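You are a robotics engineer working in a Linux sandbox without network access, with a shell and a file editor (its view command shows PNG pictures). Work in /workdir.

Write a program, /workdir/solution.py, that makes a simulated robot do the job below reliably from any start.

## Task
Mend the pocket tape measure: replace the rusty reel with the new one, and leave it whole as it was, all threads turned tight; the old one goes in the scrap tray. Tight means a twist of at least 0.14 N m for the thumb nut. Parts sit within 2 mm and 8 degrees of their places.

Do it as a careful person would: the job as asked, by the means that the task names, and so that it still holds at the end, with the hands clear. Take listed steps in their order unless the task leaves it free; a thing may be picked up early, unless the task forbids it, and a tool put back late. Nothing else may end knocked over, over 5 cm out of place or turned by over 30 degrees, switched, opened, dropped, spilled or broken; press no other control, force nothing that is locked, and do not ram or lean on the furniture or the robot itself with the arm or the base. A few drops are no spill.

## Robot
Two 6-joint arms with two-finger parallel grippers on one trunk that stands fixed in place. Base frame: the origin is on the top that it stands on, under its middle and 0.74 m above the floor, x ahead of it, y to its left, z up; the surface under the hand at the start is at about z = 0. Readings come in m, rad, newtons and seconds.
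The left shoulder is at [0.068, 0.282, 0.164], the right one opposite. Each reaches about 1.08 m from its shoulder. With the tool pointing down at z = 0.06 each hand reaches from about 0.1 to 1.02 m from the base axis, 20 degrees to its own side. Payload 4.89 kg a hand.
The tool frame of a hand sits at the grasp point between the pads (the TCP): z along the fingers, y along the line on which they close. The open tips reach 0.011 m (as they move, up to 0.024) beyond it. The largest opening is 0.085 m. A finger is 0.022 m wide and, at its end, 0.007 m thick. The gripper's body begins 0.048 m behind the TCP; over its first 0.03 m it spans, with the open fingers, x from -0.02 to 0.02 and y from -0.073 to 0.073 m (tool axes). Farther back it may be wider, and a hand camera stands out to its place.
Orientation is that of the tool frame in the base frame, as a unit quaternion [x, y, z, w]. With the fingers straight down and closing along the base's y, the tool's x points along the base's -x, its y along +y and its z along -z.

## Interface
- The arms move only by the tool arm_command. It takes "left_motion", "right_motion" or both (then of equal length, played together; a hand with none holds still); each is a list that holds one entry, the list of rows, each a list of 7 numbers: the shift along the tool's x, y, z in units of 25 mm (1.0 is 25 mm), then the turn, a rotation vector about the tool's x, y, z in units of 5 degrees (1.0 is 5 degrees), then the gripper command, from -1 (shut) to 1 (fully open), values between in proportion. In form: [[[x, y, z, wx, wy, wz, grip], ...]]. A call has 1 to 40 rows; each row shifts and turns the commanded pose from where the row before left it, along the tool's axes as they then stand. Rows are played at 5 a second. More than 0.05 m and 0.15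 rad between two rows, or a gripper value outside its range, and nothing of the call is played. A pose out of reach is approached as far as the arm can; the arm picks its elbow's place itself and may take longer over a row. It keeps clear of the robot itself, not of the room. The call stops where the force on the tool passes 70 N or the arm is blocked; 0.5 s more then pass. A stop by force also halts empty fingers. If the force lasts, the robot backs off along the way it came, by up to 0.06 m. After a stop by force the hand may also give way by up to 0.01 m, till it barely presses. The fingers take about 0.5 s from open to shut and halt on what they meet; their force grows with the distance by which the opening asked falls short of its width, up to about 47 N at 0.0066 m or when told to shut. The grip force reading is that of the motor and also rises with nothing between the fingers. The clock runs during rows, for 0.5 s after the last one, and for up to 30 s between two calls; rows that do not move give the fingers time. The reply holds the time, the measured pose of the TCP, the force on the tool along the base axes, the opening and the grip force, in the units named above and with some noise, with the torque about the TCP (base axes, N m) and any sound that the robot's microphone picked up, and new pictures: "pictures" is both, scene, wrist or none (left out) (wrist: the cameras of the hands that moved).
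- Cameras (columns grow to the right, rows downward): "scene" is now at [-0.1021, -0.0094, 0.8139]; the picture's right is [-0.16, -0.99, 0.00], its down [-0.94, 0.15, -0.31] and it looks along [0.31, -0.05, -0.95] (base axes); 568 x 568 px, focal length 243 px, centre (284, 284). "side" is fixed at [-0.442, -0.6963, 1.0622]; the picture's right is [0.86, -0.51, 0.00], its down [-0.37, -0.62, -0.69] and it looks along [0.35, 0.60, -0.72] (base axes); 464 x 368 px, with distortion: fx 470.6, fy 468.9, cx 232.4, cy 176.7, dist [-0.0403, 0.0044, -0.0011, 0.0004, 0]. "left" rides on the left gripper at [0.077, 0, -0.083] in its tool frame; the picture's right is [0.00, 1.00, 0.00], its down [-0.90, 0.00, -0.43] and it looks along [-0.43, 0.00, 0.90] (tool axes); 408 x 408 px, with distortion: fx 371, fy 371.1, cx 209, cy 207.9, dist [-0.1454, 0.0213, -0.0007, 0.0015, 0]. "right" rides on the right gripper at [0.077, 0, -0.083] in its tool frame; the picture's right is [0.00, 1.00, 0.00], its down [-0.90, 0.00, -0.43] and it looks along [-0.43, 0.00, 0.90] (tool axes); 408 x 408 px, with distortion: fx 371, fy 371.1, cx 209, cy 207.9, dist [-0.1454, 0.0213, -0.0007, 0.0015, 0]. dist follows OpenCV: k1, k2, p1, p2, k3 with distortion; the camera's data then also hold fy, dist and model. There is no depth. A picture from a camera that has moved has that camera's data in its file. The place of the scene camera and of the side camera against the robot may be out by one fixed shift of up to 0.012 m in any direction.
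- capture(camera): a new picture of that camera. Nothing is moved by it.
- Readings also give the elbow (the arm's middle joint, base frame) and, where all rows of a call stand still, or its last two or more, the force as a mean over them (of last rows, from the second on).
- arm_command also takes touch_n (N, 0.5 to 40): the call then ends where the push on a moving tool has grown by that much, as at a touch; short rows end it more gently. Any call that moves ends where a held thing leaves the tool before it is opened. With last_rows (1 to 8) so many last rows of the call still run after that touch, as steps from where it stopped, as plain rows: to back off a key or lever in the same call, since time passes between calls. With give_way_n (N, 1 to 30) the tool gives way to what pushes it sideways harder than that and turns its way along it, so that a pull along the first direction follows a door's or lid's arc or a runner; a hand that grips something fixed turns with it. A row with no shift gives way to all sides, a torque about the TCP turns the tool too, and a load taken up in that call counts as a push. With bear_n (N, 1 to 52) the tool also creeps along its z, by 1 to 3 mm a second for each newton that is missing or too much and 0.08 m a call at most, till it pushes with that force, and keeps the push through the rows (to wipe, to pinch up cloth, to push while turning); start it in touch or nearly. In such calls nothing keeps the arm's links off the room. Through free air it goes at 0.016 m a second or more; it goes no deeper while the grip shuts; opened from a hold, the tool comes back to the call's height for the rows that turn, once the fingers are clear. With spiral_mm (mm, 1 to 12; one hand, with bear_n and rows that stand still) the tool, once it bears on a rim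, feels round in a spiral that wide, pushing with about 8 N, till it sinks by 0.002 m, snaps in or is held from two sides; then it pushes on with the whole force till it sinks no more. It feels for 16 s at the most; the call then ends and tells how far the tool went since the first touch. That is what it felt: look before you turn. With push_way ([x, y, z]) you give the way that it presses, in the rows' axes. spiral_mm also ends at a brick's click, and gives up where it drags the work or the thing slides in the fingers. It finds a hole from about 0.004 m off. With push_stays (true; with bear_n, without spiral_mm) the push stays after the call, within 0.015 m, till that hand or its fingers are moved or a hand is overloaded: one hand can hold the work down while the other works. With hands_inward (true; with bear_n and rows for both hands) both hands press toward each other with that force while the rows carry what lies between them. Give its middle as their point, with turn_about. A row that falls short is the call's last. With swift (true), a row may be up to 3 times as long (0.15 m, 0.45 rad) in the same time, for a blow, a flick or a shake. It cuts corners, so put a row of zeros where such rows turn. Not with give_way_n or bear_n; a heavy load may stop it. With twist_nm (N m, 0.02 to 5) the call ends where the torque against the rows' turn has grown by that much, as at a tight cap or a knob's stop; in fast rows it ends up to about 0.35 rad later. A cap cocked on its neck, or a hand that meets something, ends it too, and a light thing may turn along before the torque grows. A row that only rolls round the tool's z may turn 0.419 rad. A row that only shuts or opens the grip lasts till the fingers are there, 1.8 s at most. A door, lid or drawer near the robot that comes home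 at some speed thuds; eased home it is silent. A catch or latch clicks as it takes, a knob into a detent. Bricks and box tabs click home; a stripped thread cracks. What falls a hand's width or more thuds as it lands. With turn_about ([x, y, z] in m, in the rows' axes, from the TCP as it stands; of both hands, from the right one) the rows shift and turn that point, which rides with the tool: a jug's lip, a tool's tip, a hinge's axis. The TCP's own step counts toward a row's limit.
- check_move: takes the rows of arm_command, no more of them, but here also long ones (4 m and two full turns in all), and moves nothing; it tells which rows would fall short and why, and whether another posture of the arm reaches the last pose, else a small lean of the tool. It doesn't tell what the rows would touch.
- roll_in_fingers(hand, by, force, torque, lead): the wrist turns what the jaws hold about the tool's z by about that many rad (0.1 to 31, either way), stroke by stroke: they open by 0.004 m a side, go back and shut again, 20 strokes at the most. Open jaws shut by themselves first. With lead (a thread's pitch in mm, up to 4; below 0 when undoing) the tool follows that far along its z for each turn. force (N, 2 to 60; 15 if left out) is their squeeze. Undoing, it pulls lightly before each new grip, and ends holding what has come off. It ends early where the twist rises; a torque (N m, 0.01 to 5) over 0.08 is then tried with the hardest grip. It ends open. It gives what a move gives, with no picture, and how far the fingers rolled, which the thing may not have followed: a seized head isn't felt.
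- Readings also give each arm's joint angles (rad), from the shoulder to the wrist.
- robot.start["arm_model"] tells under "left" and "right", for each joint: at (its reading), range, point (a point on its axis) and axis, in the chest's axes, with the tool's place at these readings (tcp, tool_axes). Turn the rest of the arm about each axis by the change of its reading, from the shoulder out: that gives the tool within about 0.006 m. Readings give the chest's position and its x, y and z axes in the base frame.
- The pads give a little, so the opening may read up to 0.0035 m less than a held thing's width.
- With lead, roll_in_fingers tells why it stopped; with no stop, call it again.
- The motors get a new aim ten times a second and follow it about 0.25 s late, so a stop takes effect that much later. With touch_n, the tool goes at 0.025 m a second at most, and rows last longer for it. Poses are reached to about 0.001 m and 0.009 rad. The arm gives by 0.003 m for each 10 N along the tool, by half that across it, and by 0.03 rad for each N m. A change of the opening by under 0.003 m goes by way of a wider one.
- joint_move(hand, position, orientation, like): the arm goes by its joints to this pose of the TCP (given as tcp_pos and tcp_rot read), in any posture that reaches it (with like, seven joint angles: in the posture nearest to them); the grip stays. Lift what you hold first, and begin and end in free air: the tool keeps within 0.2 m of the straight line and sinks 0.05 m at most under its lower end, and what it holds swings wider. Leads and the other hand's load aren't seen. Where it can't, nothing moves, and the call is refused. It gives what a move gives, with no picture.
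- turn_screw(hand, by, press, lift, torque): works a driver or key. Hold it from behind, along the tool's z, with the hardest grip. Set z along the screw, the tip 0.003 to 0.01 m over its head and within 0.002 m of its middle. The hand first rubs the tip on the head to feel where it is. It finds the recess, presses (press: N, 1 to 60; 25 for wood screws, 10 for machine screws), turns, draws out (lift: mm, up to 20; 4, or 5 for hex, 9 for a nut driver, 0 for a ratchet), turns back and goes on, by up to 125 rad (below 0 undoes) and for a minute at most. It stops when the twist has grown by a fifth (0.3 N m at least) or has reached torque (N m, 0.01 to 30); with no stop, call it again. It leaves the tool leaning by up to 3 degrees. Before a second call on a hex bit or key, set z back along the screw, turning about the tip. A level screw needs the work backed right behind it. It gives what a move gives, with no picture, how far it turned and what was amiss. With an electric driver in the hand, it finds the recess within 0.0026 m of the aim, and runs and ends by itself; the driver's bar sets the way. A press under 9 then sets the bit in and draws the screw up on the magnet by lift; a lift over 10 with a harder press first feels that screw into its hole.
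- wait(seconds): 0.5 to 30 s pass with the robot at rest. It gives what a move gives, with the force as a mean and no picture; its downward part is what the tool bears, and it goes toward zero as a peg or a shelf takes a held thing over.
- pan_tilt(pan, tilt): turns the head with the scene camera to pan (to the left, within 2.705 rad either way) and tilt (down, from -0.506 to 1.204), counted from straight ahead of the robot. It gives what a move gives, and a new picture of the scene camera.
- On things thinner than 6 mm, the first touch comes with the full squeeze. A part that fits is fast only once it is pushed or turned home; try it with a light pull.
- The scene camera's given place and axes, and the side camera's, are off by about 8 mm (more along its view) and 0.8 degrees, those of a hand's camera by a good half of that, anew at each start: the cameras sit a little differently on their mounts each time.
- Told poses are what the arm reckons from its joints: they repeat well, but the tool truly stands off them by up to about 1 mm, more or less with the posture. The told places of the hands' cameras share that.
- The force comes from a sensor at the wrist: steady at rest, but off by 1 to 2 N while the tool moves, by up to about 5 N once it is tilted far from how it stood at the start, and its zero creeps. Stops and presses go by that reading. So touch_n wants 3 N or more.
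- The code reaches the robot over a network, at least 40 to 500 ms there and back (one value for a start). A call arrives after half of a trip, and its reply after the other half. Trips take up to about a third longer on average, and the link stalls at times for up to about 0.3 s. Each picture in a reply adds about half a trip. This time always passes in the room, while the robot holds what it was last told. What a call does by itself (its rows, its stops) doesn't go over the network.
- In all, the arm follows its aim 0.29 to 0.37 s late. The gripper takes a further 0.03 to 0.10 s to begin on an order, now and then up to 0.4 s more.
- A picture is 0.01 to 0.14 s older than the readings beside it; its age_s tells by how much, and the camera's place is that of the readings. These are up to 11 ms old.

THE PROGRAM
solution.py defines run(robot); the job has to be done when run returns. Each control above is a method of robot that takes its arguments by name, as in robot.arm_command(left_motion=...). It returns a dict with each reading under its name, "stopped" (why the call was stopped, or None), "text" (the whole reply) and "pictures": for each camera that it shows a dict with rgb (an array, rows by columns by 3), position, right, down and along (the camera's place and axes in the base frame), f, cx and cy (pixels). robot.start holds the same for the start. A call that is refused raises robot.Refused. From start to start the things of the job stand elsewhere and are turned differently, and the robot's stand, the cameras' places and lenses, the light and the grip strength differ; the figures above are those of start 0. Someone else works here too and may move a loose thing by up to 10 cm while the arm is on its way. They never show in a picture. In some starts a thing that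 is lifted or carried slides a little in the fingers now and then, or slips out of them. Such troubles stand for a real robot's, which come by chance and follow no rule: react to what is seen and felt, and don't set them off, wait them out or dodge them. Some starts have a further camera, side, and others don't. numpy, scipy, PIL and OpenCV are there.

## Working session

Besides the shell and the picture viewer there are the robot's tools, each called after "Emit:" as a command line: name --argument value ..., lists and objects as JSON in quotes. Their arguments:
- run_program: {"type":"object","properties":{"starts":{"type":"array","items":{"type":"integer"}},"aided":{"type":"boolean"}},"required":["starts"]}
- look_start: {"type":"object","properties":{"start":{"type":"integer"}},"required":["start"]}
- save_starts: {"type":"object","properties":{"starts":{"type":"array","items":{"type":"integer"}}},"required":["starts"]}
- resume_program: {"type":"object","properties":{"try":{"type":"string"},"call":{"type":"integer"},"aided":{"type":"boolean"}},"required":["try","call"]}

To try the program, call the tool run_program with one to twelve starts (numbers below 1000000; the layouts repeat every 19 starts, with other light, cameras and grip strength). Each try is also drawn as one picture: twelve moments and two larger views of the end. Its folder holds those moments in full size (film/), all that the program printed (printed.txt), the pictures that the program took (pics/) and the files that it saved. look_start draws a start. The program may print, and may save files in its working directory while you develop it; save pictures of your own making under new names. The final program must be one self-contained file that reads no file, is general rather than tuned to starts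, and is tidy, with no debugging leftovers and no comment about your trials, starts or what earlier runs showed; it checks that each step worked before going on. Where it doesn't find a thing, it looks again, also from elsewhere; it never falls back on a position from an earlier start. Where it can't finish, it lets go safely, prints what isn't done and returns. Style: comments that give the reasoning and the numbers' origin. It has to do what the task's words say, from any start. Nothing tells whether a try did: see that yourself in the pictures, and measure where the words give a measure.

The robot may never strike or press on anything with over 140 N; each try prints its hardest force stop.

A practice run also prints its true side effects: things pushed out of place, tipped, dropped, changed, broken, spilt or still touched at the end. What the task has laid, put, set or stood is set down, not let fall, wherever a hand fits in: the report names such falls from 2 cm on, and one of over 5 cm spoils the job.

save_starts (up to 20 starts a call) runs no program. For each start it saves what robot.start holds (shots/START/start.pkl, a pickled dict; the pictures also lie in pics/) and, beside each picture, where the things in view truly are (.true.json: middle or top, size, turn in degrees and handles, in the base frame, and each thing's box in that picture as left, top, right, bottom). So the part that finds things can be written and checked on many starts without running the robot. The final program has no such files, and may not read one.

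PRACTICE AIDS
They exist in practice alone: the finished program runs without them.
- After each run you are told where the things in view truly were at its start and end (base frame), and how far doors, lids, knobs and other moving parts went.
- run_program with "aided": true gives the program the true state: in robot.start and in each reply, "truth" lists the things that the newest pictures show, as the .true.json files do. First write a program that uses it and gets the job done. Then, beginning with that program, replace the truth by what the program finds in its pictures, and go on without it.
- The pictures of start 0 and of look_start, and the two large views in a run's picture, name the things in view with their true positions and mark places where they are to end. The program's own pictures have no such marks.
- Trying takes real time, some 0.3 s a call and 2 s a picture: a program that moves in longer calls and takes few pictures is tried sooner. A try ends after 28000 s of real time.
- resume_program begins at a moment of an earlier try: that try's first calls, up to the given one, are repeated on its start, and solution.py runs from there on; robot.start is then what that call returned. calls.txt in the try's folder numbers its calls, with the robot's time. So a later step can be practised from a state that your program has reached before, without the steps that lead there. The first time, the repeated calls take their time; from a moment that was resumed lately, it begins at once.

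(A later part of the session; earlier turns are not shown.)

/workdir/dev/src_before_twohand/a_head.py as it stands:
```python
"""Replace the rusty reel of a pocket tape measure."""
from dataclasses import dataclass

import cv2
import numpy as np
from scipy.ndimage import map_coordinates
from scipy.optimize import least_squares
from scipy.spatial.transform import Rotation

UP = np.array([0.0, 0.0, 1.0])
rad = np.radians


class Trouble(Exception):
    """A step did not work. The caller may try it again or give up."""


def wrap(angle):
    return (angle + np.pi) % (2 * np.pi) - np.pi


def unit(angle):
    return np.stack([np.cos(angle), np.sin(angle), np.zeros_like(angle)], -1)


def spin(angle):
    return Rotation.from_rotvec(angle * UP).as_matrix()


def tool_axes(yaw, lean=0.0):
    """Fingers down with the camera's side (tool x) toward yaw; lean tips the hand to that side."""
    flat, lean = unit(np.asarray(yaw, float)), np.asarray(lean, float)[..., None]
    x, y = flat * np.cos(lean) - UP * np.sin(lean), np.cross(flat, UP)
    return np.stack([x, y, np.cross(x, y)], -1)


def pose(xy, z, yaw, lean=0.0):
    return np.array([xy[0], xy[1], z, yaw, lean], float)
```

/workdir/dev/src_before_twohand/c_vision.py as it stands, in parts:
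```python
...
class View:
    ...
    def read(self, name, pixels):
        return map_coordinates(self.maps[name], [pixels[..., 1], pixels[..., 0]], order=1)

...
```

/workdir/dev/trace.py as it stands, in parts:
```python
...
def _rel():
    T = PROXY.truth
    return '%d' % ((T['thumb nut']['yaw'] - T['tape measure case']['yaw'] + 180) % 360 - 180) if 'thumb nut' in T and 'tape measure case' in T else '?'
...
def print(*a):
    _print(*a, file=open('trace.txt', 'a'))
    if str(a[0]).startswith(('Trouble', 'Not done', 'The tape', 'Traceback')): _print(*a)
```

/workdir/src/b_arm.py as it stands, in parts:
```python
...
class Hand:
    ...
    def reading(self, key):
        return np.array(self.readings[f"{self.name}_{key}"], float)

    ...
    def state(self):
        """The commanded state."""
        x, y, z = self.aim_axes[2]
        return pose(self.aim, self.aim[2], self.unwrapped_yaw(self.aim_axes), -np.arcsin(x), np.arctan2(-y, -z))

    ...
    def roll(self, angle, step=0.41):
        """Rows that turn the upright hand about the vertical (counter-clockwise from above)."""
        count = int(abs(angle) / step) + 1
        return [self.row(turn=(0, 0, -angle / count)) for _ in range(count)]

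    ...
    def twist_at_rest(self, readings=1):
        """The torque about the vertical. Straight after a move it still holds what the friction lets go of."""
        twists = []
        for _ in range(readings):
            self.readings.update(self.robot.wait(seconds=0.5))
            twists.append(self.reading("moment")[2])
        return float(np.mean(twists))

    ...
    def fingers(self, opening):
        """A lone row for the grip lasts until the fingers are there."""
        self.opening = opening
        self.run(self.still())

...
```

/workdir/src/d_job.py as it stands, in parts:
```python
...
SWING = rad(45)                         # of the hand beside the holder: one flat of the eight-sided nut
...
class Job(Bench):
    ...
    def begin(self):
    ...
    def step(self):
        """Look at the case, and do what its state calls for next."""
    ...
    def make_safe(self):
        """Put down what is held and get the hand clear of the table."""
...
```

Emit:
run_program --starts '[0,1,2,5,7,9,11,16]' --aided true

```text
start 0: the program ran to its end; ended at 240 s after 119 calls; force stops 0; side effects: none; picture: runs/023_start0/film.png
truly, at the start (base frame, m): tape measure case middle [0.111, 0.011, 0.017], turned -125.0 degrees; new reel middle [0.04, 0.202, 0.013], turned 64.0 degrees; tape measure cover middle [0.111, 0.011, 0.018], turned -125.0 degrees; thumb nut middle [0.112, 0.012, 0.031], turned -125.0 degrees; scrap tray top [-0.006, -0.217, 0.004], turned -73.0 degrees; pocket tape measure leaflet middle [0.298, -0.026, 0.133], turned -100.0 degrees
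truly, at the end (base frame, m): tape measure case middle [0.111, 0.013, 0.017], turned -131.0 degrees; new reel middle [0.04, 0.202, 0.013], turned 64.0 degrees; tape measure cover middle [0.111, 0.013, 0.018], turned -131.0 degrees; thumb nut middle [0.112, 0.014, 0.031], turned 162.0 degrees; scrap tray top [-0.006, -0.217, 0.004], turned -73.0 degrees; pocket tape measure leaflet middle [0.298, -0.026, 0.133], turned -100.0 degrees
Not done []

start 1: the program ran to its end; ended at 154 s after 65 calls; force stops 0; side effects: none; picture: runs/023_start1/film.png
truly, at the start (base frame, m): tape measure case middle [0.13, 0.106, 0.017], turned -145.0 degrees; new reel middle [0.253, 0.226, 0.009], turned 102.0 degrees; tape measure cover middle [0.13, 0.106, 0.018], turned -145.0 degrees; thumb nut middle [0.131, 0.107, 0.031], turned -145.0 degrees; scrap tray top [0.156, -0.105, 0.004], turned -104.0 degrees; pocket tape measure leaflet middle [0.414, 0.06, 0.133], turned -94.0 degrees; scrap tray middle [0.156, -0.105, 0.013], turned -104.0 degrees; blue tray middle [0.213, 0.883, 0.015], turned -90.0 degrees
truly, at the end (base frame, m): tape measure case middle [0.13, 0.106, 0.017], turned -146.0 degrees; new reel middle [0.253, 0.226, 0.009], turned 102.0 degrees; tape measure cover middle [0.13, 0.106, 0.018], turned -146.0 degrees; thumb nut middle [0.131, 0.106, 0.031], turned -168.0 degrees; scrap tray top [0.156, -0.105, 0.004], turned -104.0 degrees; scrap tray middle [0.156, -0.105, 0.013], turned -104.0 degrees; pocket tape measure leaflet middle [0.414, 0.06, 0.133], turned -94.0 degrees
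Not done []

start 2: the program ran to its end; ended at 175 s after 100 calls; force stops 0; side effects: none; picture: runs/023_start2/film.png
truly, at the start (base frame, m): tape measure case middle [0.167, -0.08, 0.017], turned -92.0 degrees; new reel middle [0.064, 0.273, 0.013], turned -45.0 degrees; tape measure cover middle [0.167, -0.08, 0.018], turned -92.0 degrees; thumb nut middle [0.167, -0.078, 0.031], turned -92.0 degrees; scrap tray top [0.03, -0.173, 0.004], turned -100.0 degrees; pocket tape measure leaflet middle [0.383, 0.049, 0.133], turned -91.0 degrees
truly, at the end (base frame, m): tape measure case middle [0.166, -0.076, 0.017], turned -97.0 degrees; new reel middle [0.064, 0.273, 0.013], turned -45.0 degrees; tape measure cover middle [0.166, -0.076, 0.018], turned -97.0 degrees; thumb nut middle [0.166, -0.075, 0.031], turned -165.0 degrees; rusty reel middle [0.161, -0.082, 0.012], turned -97.0 degrees; scrap tray top [0.03, -0.173, 0.004], turned -100.0 degrees; pocket tape measure leaflet middle [0.383, 0.049, 0.133], turned -91.0 degrees; scrap tray middle [0.03, -0.173, 0.013], turned -100.0 degrees
Not done []

start 5: the program ran to its end; ended at 264 s after 119 calls; force stops 0; side effects: none; picture: runs/023_start5/film.png
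truly, at the start (base frame, m): tape measure case middle [0.136, 0.026, 0.017], turned -75.0 degrees; new reel middle [0.206, 0.122, 0.009], turned -30.0 degrees; tape measure cover middle [0.136, 0.026, 0.018], turned -75.0 degrees; thumb nut middle [0.136, 0.027, 0.031], turned -75.0 degrees; scrap tray top [0.108, -0.17, 0.004], turned -80.0 degrees; pocket tape measure leaflet middle [0.406, 0.002, 0.133], turned -101.0 degrees
truly, at the end (base frame, m): tape measure case middle [0.137, 0.025, 0.017], turned -76.0 degrees; new reel middle [0.244, 0.045, 0.009], turned -23.0 degrees; tape measure cover middle [0.137, 0.025, 0.018], turned -76.0 degrees; thumb nut middle [0.136, 0.026, 0.031], turned -98.0 degrees; rusty reel middle [0.135, 0.018, 0.012], turned -75.0 degrees; scrap tray top [0.108, -0.17, 0.004], turned -80.0 degrees; pocket tape measure leaflet middle [0.406, 0.002, 0.133], turned -101.0 degrees; scrap tray middle [0.108, -0.17, 0.013], turned -80.0 degrees
Not done []

start 7: the program ran to its end; ended at 253 s after 134 calls; force stops 0; side effects: none; picture: runs/023_start7/film.png
truly, at the start (base frame, m): tape measure case middle [0.05, 0.126, 0.017], turned -85.0 degrees; new reel middle [0.172, 0.068, 0.009], turned -151.0 degrees; tape measure cover middle [0.05, 0.126, 0.018], turned -85.0 degrees; thumb nut middle [0.05, 0.127, 0.031], turned -85.0 degrees; scrap tray top [0.114, -0.127, 0.004], turned -104.0 degrees; pocket tape measure leaflet middle [0.372, 0.12, 0.133], turned -89.0 degrees; refill tray middle [0.045, 0.284, 0.006], turned -77.0 degrees
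truly, at the end (base frame, m): tape measure case middle [0.052, 0.126, 0.017], turned -85.0 degrees; new reel middle [0.172, 0.068, 0.009], turned -151.0 degrees; tape measure cover middle [0.052, 0.126, 0.018], turned -85.0 degrees; thumb nut middle [0.052, 0.127, 0.031], turned -153.0 degrees; rusty reel middle [0.049, 0.119, 0.012], turned -89.0 degrees; scrap tray top [0.114, -0.127, 0.004], turned -104.0 degrees; pocket tape measure leaflet middle [0.372, 0.12, 0.133], turned -89.0 degrees; refill tray middle [0.045, 0.284, 0.006], turned -77.0 degrees
Not done []

start 9: the program ran to its end; ended at 174 s after 100 calls; force stops 0; side effects: none; picture: runs/023_start9/film.png
truly, at the start (base frame, m): tape measure case middle [0.185, -0.008, 0.017], turned -136.0 degrees; new reel middle [0.235, 0.107, 0.009], turned -138.0 degrees; tape measure cover middle [0.185, -0.008, 0.018], turned -136.0 degrees; thumb nut middle [0.186, -0.007, 0.031], turned -136.0 degrees; scrap tray top [0.177, -0.176, 0.004], turned -64.0 degrees; pocket tape measure leaflet middle [0.436, 0.001, 0.133], turned -93.0 degrees
truly, at the end (base frame, m): tape measure case middle [0.179, -0.006, 0.017], turned -138.0 degrees; new reel middle [0.235, 0.107, 0.009], turned -138.0 degrees; tape measure cover middle [0.179, -0.006, 0.018], turned -138.0 degrees; thumb nut middle [0.18, -0.005, 0.031], turned 155.0 degrees; rusty reel middle [0.172, -0.008, 0.012], turned -137.0 degrees; scrap tray top [0.177, -0.176, 0.004], turned -64.0 degrees; pocket tape measure leaflet middle [0.436, 0.001, 0.133], turned -93.0 degrees; scrap tray middle [0.177, -0.176, 0.013], turned -64.0 degrees
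Not done []

start 11: the program ran to its end; ended at 130 s after 63 calls; force stops 0; side effects: none; picture: runs/023_start11/film.png
truly, at the start (base frame, m): tape measure case middle [0.244, 0.129, 0.017], turned -137.0 degrees; new reel middle [0.179, 0.346, 0.009], turned 49.0 degrees; tape measure cover middle [0.244, 0.129, 0.018], turned -137.0 degrees; thumb nut middle [0.245, 0.129, 0.031], turned -137.0 degrees; rusty reel middle [0.238, 0.126, 0.012], turned -137.0 degrees; scrap tray top [0.08, -0.194, 0.004], turned -101.0 degrees; pocket tape measure leaflet middle [0.428, -0.089, 0.133], turned -83.0 degrees
truly, at the end (base frame, m): tape measure case middle [0.244, 0.127, 0.017], turned -138.0 degrees; new reel middle [0.179, 0.346, 0.009], turned 49.0 degrees; tape measure cover middle [0.244, 0.127, 0.018], turned -138.0 degrees; thumb nut middle [0.245, 0.128, 0.031], turned -160.0 degrees; rusty reel middle [0.237, 0.125, 0.012], turned -138.0 degrees; scrap tray top [0.08, -0.194, 0.004], turned -101.0 degrees; pocket tape measure leaflet middle [0.428, -0.089, 0.133], turned -83.0 degrees; scrap tray middle [0.08, -0.194, 0.013], turned -101.0 degrees
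Not done []

start 16: the program ran to its end; ended at 250 s after 134 calls; force stops 0; side effects: none; picture: runs/023_start16/film.png
truly, at the start (base frame, m): tape measure case middle [0.109, -0.023, 0.017], turned -39.0 degrees; new reel middle [0.042, 0.148, 0.013], turned -82.0 degrees; tape measure cover middle [0.109, -0.023, 0.018], turned -39.0 degrees; thumb nut middle [0.108, -0.022, 0.031], turned -39.0 degrees; scrap tray top [0.056, -0.229, 0.004], turned -118.0 degrees; pocket tape measure leaflet middle [0.331, 0.039, 0.133], turned -96.0 degrees
truly, at the end (base frame, m): tape measure case middle [0.108, -0.022, 0.017], turned -38.0 degrees; new reel middle [0.042, 0.148, 0.013], turned -82.0 degrees; tape measure cover middle [0.108, -0.022, 0.018], turned -38.0 degrees; thumb nut middle [0.107, -0.022, 0.031], turned -106.0 degrees; rusty reel middle [0.111, -0.029, 0.012], turned -38.0 degrees; scrap tray top [0.056, -0.229, 0.004], turned -118.0 degrees; pocket tape measure leaflet middle [0.331, 0.039, 0.133], turned -96.0 degrees; scrap tray middle [0.056, -0.229, 0.013], turned -118.0 degrees
Not done []
```

```bash
cd /workdir; for s in 0 1 2 5 7 9 11 16; do echo == $s; cut -c1-420 runs/023_start$s/trace.txt | grep -v calib | tail -n +2; done
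```

```text
== 0
[48 #25] see tape measure CLOSED_CASE (111.6 12.2 0.0 y-129.3) 0.80  err(-0.1 0.1 0.0 y-4.3)
[60 #29] take tape measure w18.8  (-0.0 -1.1 -54.4 y-113.0) 0.99  err(-0.3 -1.5 0.0 y1.8)
[72 #32] held True (-0.1 -0.8 -54.4 y-113.8) 0.95 fit  err(-1.1 -0.7 -0.4 y1.2)
[79 #35] let go tape measure (-115.3 -99.3 -0.2 y-128.8) F [-0.7 -0.4  0.8] case 0.95  err(225.8 110.2 0.0 y0.7)
[84 #39] see tape measure CLOSED_CASE (-115.4 -99.1 0.0 y-128.1) 0.95  err(-1.2 -0.1 0.0 y1.9)
[84 #39] stance right toward 119 bank 50 room 19
[98 #48] see tape measure CLOSED_CASE (-116.2 -99.3 0.0 y161.7) 0.96  err(-1.5 0.1 0.0 y2.7)
[98 #48] stance right toward 119 bank 50 room 20
[135 #60] pinned [-1.2  0.7 -3.5] [ 2.1  0.9 28.8] turner [-1.6  0.5  1. ]
[183 #96] wrench True -1/24 0/24 w-1 w0 w0 -1/18 9/18 11/18 14/18 11/18 11/18 19/18 13/18 16/18 15/18 20/18 w9 2/24 -2/24 w-1 w-1 w-1 7/19 17/19 20/19 w10 21/19 w10 22/19 w12 27/19 w10 22/19 w16 23/19 w22 [-3.8 -2.7  0.7] [ 3.1  2.4 26.7]
[209 #106] see tape measure CLOSED_CASE (-118.3 -102.4 0.0 y159.5) 0.97  err(-1.5 0.1 0.0 y1.5)
[209 #106] rel -68
[215 #110] take tape measure w18.5  (0.4 -1.4 -53.7 y-134.3) 0.96  err(-1.9 -0.6 0.0 y2.1)
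[229 #114] let go tape measure (111.4 12.9 0.0 y-129.1) F [-0.2  0.1  0.8] case 0.96  err(-230.1 -116.4 0.0 y-69.5)
[233 #118] see tape measure CLOSED_CASE (111.6 14.4 0.0 y-129.7) 0.98  err(-0.3 0.4 0.0 y1.3)
[233 #118] rel -67
Not done []
== 1
[47 #25] see tape measure CLOSED_CASE (130.9 107.2 0.0 y-144.8) 0.99  err(-0.2 0.4 0.0 y0.2)
[47 #25] stance right toward 172 bank -50 room 28
[96 #39] pinned [-0.5 -0.1 -2.2] [-2.6  2.8 30.4] turner [-0.2 -0.9  1. ]
[113 #52] wrench True -1/24 -1/24 w-1 w-1 w0 2/18 10/18 10/18 13/18 9/18 15/18 28/18 w23 [ 0.  -4.3  0.7] [-0.5  2.2 29.6]
[148 #64] see tape measure CLOSED_CASE (131.1 106.8 0.0 y-145.6) 1.00  err(0.0 0.0 0.0 y0.4)
[148 #64] rel -22
Not done []
== 2
[44 #25] see tape measure CLOSED_CASE (166.8 -77.5 0.0 y-92.1) 0.98  err(-0.2 1.2 0.0 y-0.1)
[44 #25] stance right toward 75 bank 50 room 27
[58 #33] see tape measure CLOSED_CASE (167.1 -76.5 0.0 y120.9) 0.99  err(-0.6 0.6 0.0 y-0.1)
[58 #33] stance right toward 78 bank 50 room 23
[97 #46] pinned [ 0.7  0.1 -2.5] [-1.1  0.2 30.1] turner [0.9 1.8 0.2]
[134 #80] wrench True 1/24 2/24 w1 w1 w1 -2/18 8/18 7/18 12/18 10/18 11/18 23/18 w15 14/18 14/18 17/18 16/18 0/24 -1/24 w-1 w-1 w-1 5/19 18/19 18/19 18/19 21/19 w11 24/19 w11 23/19 w12 33/19 w27 [-4.4  1.   0.7] [ 5.2  1.4 29.5]
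[155 #90] see tape measure CLOSED_CASE (164.9 -75.9 0.0 y117.5) 0.98  err(-0.7 1.2 0.0 y0.5)
[155 #90] rel -67
[167 #98] see tape measure CLOSED_CASE (165.6 -74.8 0.0 y-97.6) 0.97  err(-0.6 -0.0 0.0 y-0.6)
[167 #98] rel -68
Not done []
== 5
[22 #11] use left
[77 #31] see tape measure CLOSED_CASE (135.9 26.7 0.0 y-74.8) 0.98  err(0.3 -0.6 0.0 y0.2)
[77 #31] stance right toward 152 bank -50 room 13
[77 #31] use right
[120 #48] see tape measure CLOSED_CASE (135.9 27.6 0.0 y-75.0) 0.99  err(0.3 0.3 0.0 y0.0)
[126 #52] take tape measure w18.4  (-0.2 0.5 -53.3 y-22.4) 1.00  err(0.9 1.1 0.0 y-0.3)
[130 #55] held True (-0.4 0.4 -53.3 y-22.8) 0.99 fit  err(0.2 0.6 0.2 y-0.7)
[138 #58] let go tape measure (170.3 -9.9 0.0 y-67.7) F [-0.3  0.2  0.9] case 0.99  err(-33.6 38.4 0.0 y-8.0)
[142 #62] see tape measure CLOSED_CASE (170.3 -10.5 0.0 y-67.5) 0.99  err(0.8 0.3 0.0 y-0.5)
[142 #62] stance right toward 60 bank 50 room 32
[156 #70] see tape measure CLOSED_CASE (170.6 -10.6 0.0 y97.5) 1.00  err(0.4 0.7 0.0 y-0.5)
[156 #70] stance right toward 55 bank 50 room 27
[187 #81] pinned [ 1.7 -0.6 -2.3] [-3.   0.  30.8] turner [3.4 0.4 0.4]
[204 #95] wrench True 0/26 2/26 w0 w1 w1 -3/19 6/18 9/18 8/18 12/18 14/18 7/18 33/18 w26 [-5.   3.   0.3] [ 4.2 -2.1 21.8]
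[233 #106] see tape measure CLOSED_CASE (167.5 -9.5 0.0 y93.0) 0.98  err(0.5 0.8 0.0 y0.0)
[233 #106] rel -23
[238 #110] take tape measure w19.6  (-0.5 -0.5 -53.8 y-119.3) 1.00  err(0.6 0.9 0.0 y0.4)
[252 #114] let go tape measure (136.2 26.0 -0.2 y-74.9) F [-1.2 -0.2  0.9] case 1.00  err(30.8 -35.7 0.0 y169.0)
[256 #118] see tape measure CLOSED_CASE (136.8 27.2 0.0 y-75.5) 0.99  err(0.1 1.0 0.0 y0.5)
[256 #118] rel -22
Not done []
== 7
[20 #11] use left
[71 #31] see tape measure CLOSED_CASE (50.1 126.9 0.0 y-84.4) 1.00  err(0.2 -0.4 0.0 y0.6)
[71 #31] stance left toward -57 bank 50 room 15
[88 #39] see tape measure CLOSED_CASE (49.9 127.2 0.0 y-25.8) 0.99  err(0.1 -0.3 0.0 y0.2)
[88 #39] stance left toward -59 bank 50 room 12
[108 #48] see tape measure CLOSED_CASE (50.0 127.2 0.0 y5.2) 1.00  err(0.3 0.3 0.0 y0.2)
[108 #48] stance left toward -58 bank 50 room 14
[118 #56] see tape measure CLOSED_CASE (49.9 126.9 0.0 y-15.6) 0.99  err(0.2 -0.5 0.0 y-0.6)
[118 #56] stance left toward -59 bank 50 room 12
[153 #68] pinned [-0.6 -1.  -2.8] [-2.2 -2.9 32.2] turner [2.7 0.3 0.4]
[193 #104] wrench True -1/26 -1/26 w-1 w-2 w-1 1/18 8/18 13/18 13/18 10/18 14/18 15/18 18/18 20/18 w11 13/18 19/18 w11 -2/26 0/26 w-1 w-1 w0 7/19 18/19 21/19 w8 22/19 w11 22/19 w9 24/19 w15 17/19 46/19 w36 [5.4 4.6 1. ] [-3.6 -6.1 33.4]
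[227 #117] see tape measure CLOSED_CASE (51.7 127.4 0.0 y-18.0) 0.98  err(-0.1 -0.0 0.0 y-0.0)
[227 #117] rel -68
[238 #125] see tape measure CLOSED_CASE (51.7 126.9 0.0 y-92.6) 0.99  err(-0.4 -0.4 0.0 y0.4)
[238 #125] rel -68
[248 #133] see tape measure CLOSED_CASE (51.5 127.1 0.0 y-84.8) 0.98  err(-0.3 -0.2 0.0 y0.2)
[248 #133] rel -68
Not done []
== 9
[47 #25] see tape measure CLOSED_CASE (185.2 -7.3 0.0 y-136.0) 1.00  err(-0.7 -0.2 0.0 y-0.0)
[47 #25] stance right toward 61 bank 50 room 34
[61 #33] see tape measure CLOSED_CASE (184.3 -7.1 0.0 y94.6) 0.98  err(-0.8 0.2 0.0 y-0.4)
[61 #33] stance right toward 52 bank 50 room 22
[90 #44] pinned [ 2.2  0.1 -3.1] [-0.7 -1.3 29.2] turner [ 1.6 -1.3 -0.1]
[132 #79] wrench True 0/24 0/24 w2 w0 w1 -3/18 10/18 11/18 10/18 8/18 9/18 16/18 15/19 14/19 17/19 16/19 -2/24 0/24 w-1 w0 w0 6/19 17/19 19/19 18/19 24/19 w11 22/19 w9 23/19 w10 21/19 w0 41/19 w28 [-4.8  2.  -0.1] [ 6.5 -6.3 24.5]
[152 #89] see tape measure CLOSED_CASE (178.9 -5.3 0.0 y87.4) 0.98  err(-1.0 -0.0 0.0 y-0.6)
[152 #89] rel -68
[166 #98] see tape measure CLOSED_CASE (179.0 -5.3 0.0 y-138.1) 0.98  err(-0.9 -0.2 0.0 y-0.1)
[166 #98] rel -67
Not done []
== 11
[39 #25] see tape measure CLOSED_CASE (245.2 129.0 0.0 y-136.2) 1.00  err(0.2 -0.9 0.0 y0.8)
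[39 #25] stance right toward -179 bank -50 room 15
[84 #39] pinned [ 0.1 -1.  -2.4] [-1.5  3.3 30.1] turner [ 0.3 -1.1  0.5]
[97 #52] wrench True 0/26 0/26 w0 w1 w1 1/18 12/18 12/18 10/18 14/18 15/18 27/18 w21 [-0.2 -4.7  0.9] [-2.3  4.  30.2]
[124 #62] see tape measure CLOSED_CASE (244.6 128.0 0.0 y-137.1) 1.00  err(-0.4 0.2 0.0 y0.9)
[124 #62] rel -22
Not done []
== 16
[46 #25] see tape measure CLOSED_CASE (107.5 -21.7 0.0 y-37.5) 0.99  err(-0.5 0.5 0.0 y1.5)
[55 #29] take tape measure w19.2  (-0.3 0.5 -53.4 y-16.1) 0.99  err(-0.5 0.2 0.0 y0.4)
[62 #32] held True (0.2 0.6 -53.4 y-15.9) 0.91 fit  err(-0.3 0.6 -0.1 y0.8)
[69 #35] let go tape measure (125.5 -99.9 0.1 y-46.1) F [ 1.3 -0.2  1.4] case 0.91  err(-17.6 78.4 0.0 y9.5)
[91 #51] see tape measure CLOSED_CASE (124.8 -100.0 0.0 y-47.2) 0.99  err(-0.3 0.0 0.0 y-0.2)
[91 #51] stance right toward 80 bank -50 room 18
[106 #59] see tape measure CLOSED_CASE (124.8 -98.9 0.0 y122.9) 1.00  err(-0.9 0.2 0.0 y-0.1)
[106 #59] stance right toward 80 bank -50 room 18
[145 #74] pinned [-0.8  0.6 -2.3] [-2.7 -2.5 31.8] turner [0.8 1.1 0.9]
[184 #108] wrench True 1/24 2/24 w1 w1 w1 -2/19 10/19 10/18 11/18 12/18 12/18 21/18 16/18 17/18 16/18 21/18 3/24 2/24 w2 w3 w2 8/19 21/19 20/19 19/19 24/19 w13 20/19 25/19 w15 23/19 w20 47/19 w37 [-5.2  2.9  0.6] [ 4.3 -1.7 31.5]
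[218 #120] see tape measure CLOSED_CASE (120.8 -97.8 0.0 y117.4) 0.97  err(-0.8 0.3 0.0 y0.4)
[218 #120] rel -67
[226 #124] take tape measure w19.6  (-0.1 0.1 -53.6 y-30.3) 0.99  err(-0.4 0.6 -0.0 y0.1)
[239 #128] let go tape measure (107.7 -21.3 0.3 y-37.7) F [ 1.4  1.  -0.8] case 0.99  err(13.8 -76.6 0.0 y155.4)
[244 #132] see tape measure CLOSED_CASE (106.9 -21.3 0.0 y-38.0) 0.96  err(-0.1 -0.1 0.0 y0.0)
[244 #132] rel -68
Not done []
```

```bash
cd /workdir && cat > dev/exp_pin2.py <<'E'

def wrench(self, yaw):
    hand=self.hand; fast=int(self.case.place[0]*1e6)%2
    def rel():
        hand.robot.capture(camera=hand.name); return _rel()
    print('fast',fast)
    for k in range(5):
        hand.fingers(0.025); hand.run(hand.roll(yaw+SWING/2-hand.state[3])); zero=hand.twist_at_rest(3); hand.fingers(0)
        out=[]
        for j in range(10):
            s=hand.run(hand.roll(-SWING/10)); d=hand.reading('moment')[2]-zero; t=hand.readings['text']
            w=hand.twist_at_rest()-zero
            out.append('%s:%d/%d/%.1f'%(rel(),d*100,w*100,hand.width*1000)+''.join(' <'+l+'>' for l in (t+hand.readings['text']).splitlines() if 'sound' in l or 'hear' in l or 'crack' in l)+(str(s) if s else ''))
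            if hand.other.push<12: print(' '.join(out),'pin lost'); return True
        print(' '.join(out),'case',PROXY.truth['tape measure case']['yaw'],hand.reading('wrist_force'),hand.other.reading('wrist_force'),'grip',hand.reading('grasp_force'))
    return True
Job.wrench=wrench
def run(robot):
    job=Job(robot); job.begin(); job.shut=job.renewed=job.scrapped=True
    for _ in range(14):
        try:
            job.make_safe(); job.step()
        except Trouble as t: print('Trouble:',t)
        if job.tight: break
E
cat src/a_head.py src/b_arm.py src/c_vision.py src/d_job.py dev/trace.py dev/exp_pin2.py dev/proxy.py > solution.py; python3 -c "exec(open('/workdir/solution.py').read())"; python3 - <<'E'
import pickle
log=pickle.load(open('/workdir/runs/023_start1/log.pkl','rb'))
print(log[51][2]['text']); print(log[52][2]['text']); print(log[51][2].keys())
E
```

```text
clock: 111.8
left_tcp_pos: [0.0825, 0.1137, 0.044]
left_tcp_rot: [0.681, 0.594, 0.279, 0.323]
left_wrist_force: [-0.6, 1.4, 29.1]
left_moment: [0.17, -0.05, 0.13]
left_width: 0.0
left_grasp_force: 33.6
left_joint angles: [1.672, 0.26, 0.0, 2.662, 2.969, 2.454, -0.058]
left_elbow: [0.0421, 0.3119, 0.5749]
right_tcp_pos: [0.1312, 0.1062, 0.0546]
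right_tcp_rot: [0.995, -0.1, -0.001, 0.002]
right_wrist_force: [0.3, -3.4, 0.6]
right_moment: [-0.07, 0.06, 0.28]
right_width: 0.0184
right_grasp_force: 41.8
right_joint angles: [1.182, 0.314, 0.0, 2.019, 2.33, 1.569, -1.761]
right_elbow: [0.103, -0.2962, 0.568]
right joints allow a turn about the tool's z of: [3.491, -1.222]
chest position: [0.0, 0.0002, 0.164]
chest axes: [[1.0, 0.0, 0.0001], [0.0, 1.0, 0.0001], [-0.0001, -0.0001, 1.0]]
clock: 113.1
left_tcp_pos: [0.0825, 0.1141, 0.044]
left_tcp_rot: [0.68, 0.595, 0.28, 0.323]
left_wrist_force: [-0.5, 2.2, 29.6]
left_mean force: [-0.75, 1.79, 29.39]
left_moment: [0.15, 0.0, 0.18]
left_width: 0.0
left_grasp_force: 33.8
left_joint angles: [1.672, 0.258, 0.0, 2.66, 2.962, 2.454, -0.054]
left_elbow: [0.042, 0.3129, 0.5751]
right_tcp_pos: [0.1313, 0.1065, 0.0546]
right_tcp_rot: [0.995, -0.101, -0.001, 0.003]
right_wrist_force: [0.0, -4.3, 0.7]
right_mean force: [0.08, -4.33, 0.76]
right_moment: [-0.06, 0.04, 0.23]
right_width: 0.0184
right_grasp_force: 42.1
right_joint angles: [1.182, 0.316, 0.0, 2.018, 2.328, 1.571, -1.758]
right_elbow: [0.104, -0.2951, 0.5679]
chest position: [0.0, 0.0002, 0.164]
chest axes: [[1.0, 0.0, 0.0001], [0.0, 1.0, 0.0001], [-0.0001, -0.0001, 1.0]]
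dict_keys(['stopped', 'text', 'clock', 'left_tcp_pos', 'left_tcp_rot', 'left_wrist_force', 'left_moment', 'left_width', 'left_grasp_force', 'left_joint angles', 'left_elbow', 'right_tcp_pos', 'right_tcp_rot', 'right_wrist_force', 'right_moment', 'right_width', 'right_grasp_force', 'right_joint angles', 'right_elbow', "right joints allow a turn about the tool's z of", 'chest position', 'chest axes', 'truth', 'pictures'])
```

Emit:
run_program --starts '[1,11,2,9,14,4]' --aided true

```text
start 1: the program ran to its end; ended at 323 s after 229 calls; force stops 0; side effects: none; picture: runs/024_start1/film.png
truly, at the start (base frame, m): tape measure case middle [0.13, 0.106, 0.017], turned -145.0 degrees; new reel middle [0.253, 0.226, 0.009], turned 102.0 degrees; tape measure cover middle [0.13, 0.106, 0.018], turned -145.0 degrees; thumb nut middle [0.131, 0.107, 0.031], turned -145.0 degrees; scrap tray top [0.156, -0.105, 0.004], turned -104.0 degrees; pocket tape measure leaflet middle [0.414, 0.06, 0.133], turned -94.0 degrees; scrap tray middle [0.156, -0.105, 0.013], turned -104.0 degrees; blue tray middle [0.213, 0.883, 0.015], turned -90.0 degrees
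truly, at the end (base frame, m): tape measure case middle [0.128, 0.104, 0.017], turned -152.0 degrees; new reel middle [0.253, 0.226, 0.009], turned 102.0 degrees; tape measure cover middle [0.128, 0.104, 0.018], turned -152.0 degrees; thumb nut middle [0.129, 0.105, 0.031], turned 140.0 degrees; rusty reel middle [0.121, 0.104, 0.012], turned -152.0 degrees; scrap tray top [0.156, -0.105, 0.004], turned -104.0 degrees; refill tray middle [0.08, 0.278, 0.006], turned -86.0 degrees; scrap tray middle [0.156, -0.105, 0.013], turned -104.0 degrees; pocket tape measure leaflet middle [0.414, 0.06, 0.133], turned -94.0 degrees

start 11: the program ran to its end; ended at 265 s after 241 calls; force stops 0; side effects: none; picture: runs/024_start11/film.png
truly, at the start (base frame, m): tape measure case middle [0.244, 0.129, 0.017], turned -137.0 degrees; new reel middle [0.179, 0.346, 0.009], turned 49.0 degrees; tape measure cover middle [0.244, 0.129, 0.018], turned -137.0 degrees; thumb nut middle [0.245, 0.129, 0.031], turned -137.0 degrees; rusty reel middle [0.238, 0.126, 0.012], turned -137.0 degrees; scrap tray top [0.08, -0.194, 0.004], turned -101.0 degrees; pocket tape measure leaflet middle [0.428, -0.089, 0.133], turned -83.0 degrees
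truly, at the end (base frame, m): tape measure case middle [0.243, 0.132, 0.017], turned 77.0 degrees; new reel middle [0.179, 0.346, 0.009], turned 49.0 degrees; tape measure cover middle [0.243, 0.132, 0.018], turned 77.0 degrees; thumb nut middle [0.242, 0.13, 0.031], turned 10.0 degrees; rusty reel middle [0.247, 0.137, 0.012], turned 78.0 degrees; scrap tray top [0.08, -0.194, 0.004], turned -101.0 degrees; refill tray middle [0.072, 0.192, 0.006], turned -100.0 degrees; pocket tape measure leaflet middle [0.428, -0.089, 0.133], turned -83.0 degrees; scrap tray middle [0.08, -0.194, 0.013], turned -101.0 degrees

start 2: the program ran to its end; ended at 278 s after 233 calls; force stops 0; side effects: none; picture: runs/024_start2/film.png
truly, at the start (base frame, m): tape measure case middle [0.167, -0.08, 0.017], turned -92.0 degrees; new reel middle [0.064, 0.273, 0.013], turned -45.0 degrees; tape measure cover middle [0.167, -0.08, 0.018], turned -92.0 degrees; thumb nut middle [0.167, -0.078, 0.031], turned -92.0 degrees; scrap tray top [0.03, -0.173, 0.004], turned -100.0 degrees; pocket tape measure leaflet middle [0.383, 0.049, 0.133], turned -91.0 degrees
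truly, at the end (base frame, m): tape measure case middle [0.162, -0.075, 0.017], turned 106.0 degrees; new reel middle [0.064, 0.273, 0.013], turned -45.0 degrees; tape measure cover middle [0.161, -0.075, 0.018], turned 106.0 degrees; thumb nut middle [0.162, -0.076, 0.031], turned 38.0 degrees; rusty reel middle [0.163, -0.068, 0.012], turned 107.0 degrees; scrap tray top [0.03, -0.173, 0.004], turned -100.0 degrees; scrap tray middle [0.03, -0.173, 0.013], turned -100.0 degrees; pocket tape measure leaflet middle [0.383, 0.049, 0.133], turned -91.0 degrees; refill tray middle [0.022, 0.245, 0.006], turned -88.0 degrees

start 9: the program ran to its end; ended at 290 s after 232 calls; force stops 0; side effects: none; picture: runs/024_start9/film.png
truly, at the start (base frame, m): tape measure case middle [0.185, -0.008, 0.017], turned -136.0 degrees; new reel middle [0.235, 0.107, 0.009], turned -138.0 degrees; tape measure cover middle [0.185, -0.008, 0.018], turned -136.0 degrees; thumb nut middle [0.186, -0.007, 0.031], turned -136.0 degrees; scrap tray top [0.177, -0.176, 0.004], turned -64.0 degrees; pocket tape measure leaflet middle [0.436, 0.001, 0.133], turned -93.0 degrees
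truly, at the end (base frame, m): tape measure case middle [0.178, -0.005, 0.017], turned 89.0 degrees; new reel middle [0.235, 0.107, 0.009], turned -138.0 degrees; tape measure cover middle [0.178, -0.005, 0.018], turned 89.0 degrees; thumb nut middle [0.178, -0.007, 0.031], turned 21.0 degrees; rusty reel middle [0.181, 0.001, 0.012], turned 90.0 degrees; scrap tray top [0.177, -0.176, 0.004], turned -64.0 degrees; scrap tray middle [0.177, -0.176, 0.013], turned -64.0 degrees; pocket tape measure leaflet middle [0.436, 0.001, 0.133], turned -93.0 degrees; refill tray middle [0.161, 0.254, 0.006], turned -93.0 degrees

start 14: the program ran to its end; ended at 258 s after 235 calls; force stops 0; side effects: none; picture: runs/024_start14/film.png
truly, at the start (base frame, m): tape measure case middle [0.224, 0.129, 0.017], turned -122.0 degrees; new reel middle [0.234, -0.015, 0.009], turned -161.0 degrees; tape measure cover middle [0.224, 0.129, 0.018], turned -122.0 degrees; thumb nut middle [0.225, 0.13, 0.031], turned -122.0 degrees; scrap tray top [0.142, -0.169, 0.004], turned -121.0 degrees; pocket tape measure leaflet middle [0.421, 0.034, 0.133], turned -92.0 degrees
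truly, at the end (base frame, m): tape measure case middle [0.223, 0.127, 0.017], turned -139.0 degrees; new reel middle [0.234, -0.015, 0.009], turned -161.0 degrees; tape measure cover middle [0.223, 0.127, 0.018], turned -139.0 degrees; thumb nut middle [0.224, 0.128, 0.031], turned 154.0 degrees; rusty reel middle [0.216, 0.125, 0.012], turned -139.0 degrees; scrap tray top [0.142, -0.169, 0.004], turned -121.0 degrees; refill tray middle [0.075, 0.216, 0.006], turned -75.0 degrees; pocket tape measure leaflet middle [0.421, 0.034, 0.133], turned -92.0 degrees; scrap tray middle [0.142, -0.169, 0.013], turned -121.0 degrees

start 4: the program ran to its end; ended at 384 s after 265 calls; force stops 0; side effects: none; picture: runs/024_start4/film.png
truly, at the start (base frame, m): tape measure case middle [0.199, 0.024, 0.017], turned -74.0 degrees; new reel middle [0.234, 0.156, 0.009], turned -34.0 degrees; tape measure cover middle [0.199, 0.024, 0.018], turned -74.0 degrees; thumb nut middle [0.198, 0.026, 0.031], turned -74.0 degrees; scrap tray top [0.068, -0.188, 0.004], turned -103.0 degrees; pocket tape measure leaflet middle [0.411, 0.066, 0.133], turned -87.0 degrees
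truly, at the end (base frame, m): tape measure case middle [0.204, 0.026, 0.017], turned -37.0 degrees; new reel middle [0.234, 0.156, 0.009], turned -34.0 degrees; tape measure cover middle [0.204, 0.026, 0.018], turned -37.0 degrees; thumb nut middle [0.203, 0.027, 0.031], turned -104.0 degrees; scrap tray top [0.068, -0.188, 0.004], turned -103.0 degrees; pocket tape measure leaflet middle [0.411, 0.066, 0.133], turned -87.0 degrees; scrap tray middle [0.068, -0.188, 0.013], turned -103.0 degrees; refill tray middle [0.096, 0.255, 0.006], turned -109.0 degrees
```

```bash
cd /workdir; for s in 1 11 2 9 14 4; do echo == $s; cut -c1-320 runs/024_start$s/trace.txt | grep -v "calib\|see " | tail -n +2; done
```

```text
== 1
[47 #25] stance right toward 172 bank -50 room 28
[96 #39] pinned [-0.2  0.4 -2.2] [ 0.7  2.5 29.5] turner [-1.3 -2.1  0.5]
fast 1
-4:11/5/18.4 -8:11/3/18.4 -13:13/8/18.4 -17:14/7/18.4 -22:16/6/18.4 -24:16/10/18.4 -28:17/9/18.4 -33:19/10/18.4 -37:20/9/18.4 -42:23/11/18.4 case -144.0 [-0.1 -4.5  0. ] [-0.5  2.4 32.9] grip 41.9
-46:17/6/18.8 -50:20/9/18.8 -54:18/8/18.8 -59:23/12/18.8 -62:24/12/18.8 -68:22/0/18.8 -68:44/34/18.8 -68:43/34/19.2 -68:38/32/19.6 -68:32/26/19.6 case -149.0 [-0.8 -6.   1.3] [ 0.6  5.6 33.2] grip 41.6
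-68:21/14/20.0 -67:14/12/20.0 -68:11/10/19.6 -67:2/0/19.2 -68:-7/-6/18.8 -68:17/10/18.4 -67:39/24/18.8 -68:45/35/18.8 -68:40/35/19.2 -68:35/32/19.6 case -151.0 [-0.6 -7.8  0.1] [-0.3  7.  34.2] grip 40.8
-67:26/19/20.0 -68:23/20/20.0 -68:16/15/20.0 -67:7/6/19.6 -67:0/-6/18.8 -67:18/15/18.4 -68:39/28/18.8 -68:45/32/19.2 -68:45/37/19.2 -68:38/36/19.6 case -151.0 [-1.5 -7.8 -0.3] [ 0.1  6.7 34.3] grip 42.1
-67:29/21/20.0 -68:28/26/20.0 -67:18/18/20.0 -68:11/10/19.6 -68:3/2/19.2 -67:7/10/18.8 -68:36/27/18.8 -68:48/35/18.8 -68:47/32/19.2 -68:35/32/19.6 case -152.0 [-1.  -6.4 -0.3] [ 0.4  5.5 33.9] grip 41.5
== 11
[40 #25] stance right toward -170 bank -50 room 21
[56 #33] stance right toward 52 bank 50 room 18
[70 #41] stance right toward 51 bank 50 room 18
[98 #52] pinned [ 1.9 -0.  -2.4] [-4.  -0.9 31.5] turner [3.7 0.8 0.4]
fast 1
-2:4/0/18.5 -7:7/2/18.5 -10:10/5/18.5 -16:14/7/18.5 -19:14/8/18.5 -23:23/18/18.5 -25:20/10/18.5 -30:18/11/18.5 -34:19/12/18.5 -38:20/12/18.5 case 91.0 [-3.9  1.9  0.6] [ 2.8 -1.8 25.6] grip 49.6
-42:18/8/18.8 -46:20/12/18.8 -50:21/12/18.8 -55:23/12/18.8 -59:23/11/18.8 -64:25/12/18.8 -67:17/17/18.8 -68:44/35/18.8 -68:49/43/18.8 -68:51/45/19.1 case 82.0 [-7.2  8.  -0.6] [ 5.7 -6.5 19. ] grip 50.1
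-68:28/24/19.5 -68:23/22/20.1 -68:21/20/20.1 -68:13/12/19.5 -68:-1/-2/19.1 -67:-7/-4/18.8 -68:25/19/18.5 -68:36/28/18.8 -67:44/37/18.8 -68:52/44/18.8 case 79.0 [-7.3  8.4 -0.1] [ 5.5 -7.1 18.7] grip 50.1
-68:36/29/19.5 -68:37/32/19.5 -68:32/30/20.1 -68:21/22/20.1 -68:13/11/19.5 -68:4/3/19.5 -68:-6/-3/18.8 -67:25/19/18.5 -68:37/30/18.8 -68:47/41/18.8 case 78.0 [-6.3  6.2  0. ] [ 4.7 -5.5 18.9] grip 50.2
-67:39/31/19.1 -68:39/33/19.5 -68:37/31/19.5 -68:32/30/20.1 -68:24/17/20.1 -67:12/11/19.5 -67:0/-2/19.1 -67:0/1/18.8 -68:24/18/18.5 -68:38/32/18.8 case 77.0 [-4.5  4.2  0.1] [ 2.7 -4.1 19. ] grip 50.5
== 2
[45 #25] stance right toward 75 bank 50 room 27
[59 #33] stance right toward 78 bank 50 room 23
[98 #46] pinned [-0.3  0.5 -2.4] [-0.2  0.7 29.5] turner [ 0.4  1.5 -0.1]
fast 0
-4:5/0/18.5 -7:7/3/18.5 -12:8/4/18.5 -16:10/4/18.5 -19:10/4/18.5 -23:13/14/18.5 -23:31/23/18.7 -27:15/8/18.7 -31:17/8/18.7 -36:17/10/18.7 case 116.0 [-3.2  0.1  0.5] [ 4.4  2.1 23.3] grip 45.7
-41:16/9/18.7 -45:18/9/18.7 -49:25/11/18.7 -53:19/10/18.7 -58:22/11/18.7 -61:26/12/18.7 -66:22/10/18.7 -68:35/27/18.7 -68:44/36/18.7 -68:44/38/19.2 case 110.0 [-8.6  2.4 -0.3] [ 8.4  0.3 20.7] grip 45.9
-68:31/24/19.9 -68:25/21/19.9 -68:13/14/19.9 -68:8/9/19.7 -67:-1/0/19.2 -67:0/-1/18.7 -68:26/19/18.5 -68:35/27/18.7 -68:46/36/18.7 -68:42/41/19.2 case 108.0 [-9.4  3.   0.9] [ 8.4  0.5 20.9] grip 45.9
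-68:32/24/19.7 -68:21/19/19.9 -68:12/15/19.9 -68:10/12/19.7 -67:5/6/19.7 -67:-5/-5/19.2 -67:11/8/18.5 -68:31/22/18.7 -68:38/30/18.7 -67:42/37/18.7 case 106.0 [-9.   1.5  0.7] [ 7.9  0.4 20.9] grip 45.5
-68:36/29/19.7 -68:32/27/19.9 -68:26/21/19.9 -68:20/19/19.9 -68:12/11/19.7 -68:3/2/19.2 -68:-2/-1/18.7 -67:24/19/18.5 -68:38/31/18.7 -68:48/38/18.7 case 106.0 [-8.1  2.2  1.2] [ 7.3  0.5 21. ] grip 46.0
== 9
[47 #25] stance right toward 62 bank 50 room 31
[62 #34] stance right toward 59 bank 50 room 38
[91 #45] pinned [ 1.8  0.4 -3.2] [ 0.1  0.1 29.2] turner [ 0.8 -2.2 -0.4]
fast 1
-3:8/2/18.3 -7:9/2/18.3 -11:10/3/18.3 -15:8/2/18.3 -19:9/1/18.3 -22:15/9/18.3 -24:13/6/18.8 -28:13/6/18.8 -33:15/6/18.8 -37:13/4/18.8 case 98.0 [-1.6  1.1 -0.3] [ 4.2 -4.7 25.4] grip 42.8
-41:20/9/18.8 -45:23/12/18.8 -50:21/10/18.8 -54:25/14/18.8 -58:24/13/18.8 -62:28/14/18.8 -67:27/15/18.8 -68:46/35/18.8 -68:45/36/19.1 -68:42/34/19.7 case 92.0 [-4.9  3.  -0.2] [ 7.7 -6.5 24. ] grip 43.2
-68:30/28/20.0 -68:25/22/20.0 -68:18/18/20.0 -68:10/10/19.7 -67:4/3/19.1 -68:-3/-1/18.8 -68:24/19/18.3 -68:38/29/18.8 -68:42/34/18.8 -68:41/33/19.1 case 91.0 [-6.1  4.  -0.2] [ 7.8 -6.8 23.7] grip 42.7
-67:33/25/19.7 -68:25/21/20.0 -68:19/18/20.0 -67:12/12/19.7 -68:4/4/19.7 -67:-3/-3/19.1 -68:14/12/18.3 -68:31/23/18.8 -68:45/37/18.8 -68:41/35/19.1 case 90.0 [-6.4  4.8  0. ] [ 7.8 -7.2 23.9] grip 43.0
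-68:31/24/19.7 -68:29/25/20.0 -68:21/21/20.0 -68:17/16/20.0 -68:6/5/19.7 -68:0/0/19.1 -68:2/2/18.8 -67:35/24/18.3 -68:40/32/18.8 -68:43/35/19.1 case 89.0 [-5.4  5.6 -0.7] [ 7.2 -7.5 24. ] grip 42.7
== 14
[40 #25] stance right toward -175 bank -50 room 25
[49 #33] stance right toward -176 bank -50 room 23
[96 #47] pinned [-0.4 -0.4 -2.7] [ 0.7  3.4 32. ] turner [-1.3 -1.1  0.7]
fast 0
-4:7/3/18.3 -9:10/5/18.3 -12:12/5/18.3 -17:14/9/18.3 -21:14/7/18.3 -23:18/9/18.3 -28:16/7/18.3 -32:16/9/18.3 -37:19/12/18.3 -41:19/9/18.3 case -133.0 [-0.1 -2.4  0.1] [ 0.2  2.3 31.7] grip 38.7
-45:19/6/18.7 -49:19/8/18.7 -53:21/12/18.7 -58:21/9/18.7 -62:25/13/18.7 -66:22/13/18.7 -68:42/33/18.7 -68:43/34/19.1 -67:37/34/19.5 -68:34/33/19.5 case -137.0 [-0.4 -7.3  1.6] [-0.8  6.3 32.1] grip 38.4
-68:27/21/19.9 -68:22/18/19.9 -68:15/15/19.5 -67:8/8/19.5 -67:-2/-2/18.7 -68:21/17/18.3 -68:40/30/18.7 -68:45/36/19.1 -68:39/34/19.5 -68:36/32/19.5 case -137.0 [-0.1 -6.6  1.2] [-0.5  5.7 31.8] grip 38.4
-68:26/18/19.9 -68:23/18/19.9 -68:13/14/19.5 -67:9/8/19.5 -68:0/0/19.1 -68:12/10/18.3 -67:37/28/18.7 -68:45/34/18.7 -68:37/31/19.1 -68:35/31/19.5 case -139.0 [ 0.4 -7.2  1.3] [-0.5  6.4 32.4] grip 38.2
-68:28/22/19.9 -67:26/24/19.9 -68:19/19/19.9 -67:13/12/19.5 -67:4/3/19.1 -67:10/10/18.3 -68:34/24/18.7 -68:47/38/19.1 -68:42/34/19.5 -68:37/32/19.5 case -139.0 [ 0.3 -7.1 -0.2] [-1.1  6.  31.7] grip 39.1
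== 4
[48 #25] stance right toward 152 bank -50 room 16
[61 #33] stance left toward -69 bank -50 room 26
[61 #33] use left
[106 #50] stance left toward -69 bank -50 room 25
[123 #58] stance left toward -71 bank -50 room 21
[136 #67] stance left toward -71 bank -50 room 21
[166 #78] pinned [ 0.9  0.1 -2.6] [-0.1  1.7 31.6] turner [1.6 0.5 0.8]
fast 1
-5:8/3/18.5 -9:10/4/18.5 -14:11/4/18.5 -18:13/4/18.5 -23:5/8/18.5 -25:14/6/18.5 -29:18/9/18.5 -35:19/10/18.5 -38:17/9/18.5 -43:19/8/18.5 case -27.0 [2. 0. 0.] [-0.5  0.  32. ] grip 53.8
-47:18/6/18.7 -50:20/10/18.7 -55:21/10/18.7 -59:22/12/18.7 -64:25/13/18.7 -68:23/23/18.7 -68:50/37/18.7 -68:54/44/19.2 -68:49/43/19.5 -68:41/39/19.5 case -33.0 [8.6 1.7 0.6] [-6.4 -1.9 33.3] grip 53.7
-68:26/21/20.0 -68:19/19/20.0 -68:7/6/19.5 -68:-3/-3/19.2 -68:0/0/18.7 -68:30/19/18.5 -68:45/30/18.7 -68:55/41/18.7 -68:50/42/19.2 -68:42/40/19.5 case -35.0 [8.5 3.3 0.5] [-6.7 -3.3 33.2] grip 53.7
-67:26/20/20.0 -67:22/17/20.0 -68:11/12/19.5 -67:0/0/19.5 -67:-9/-6/18.7 -68:23/15/18.5 -68:39/27/18.7 -68:51/39/18.7 -68:52/47/19.2 -68:44/41/19.5 case -36.0 [9.1 2.5 0.4] [-6.9 -2.1 33.8] grip 53.6
-68:30/24/20.0 -67:25/23/20.0 -68:15/15/20.0 -68:4/4/19.5 -67:-6/-8/19.2 -68:12/8/18.5 -67:34/23/18.7 -68:45/36/18.7 -68:53/42/19.2 -68:44/38/19.5 case -37.0 [7.2 2.7 0.6] [-5.5 -1.9 33.4] grip 53.3
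```

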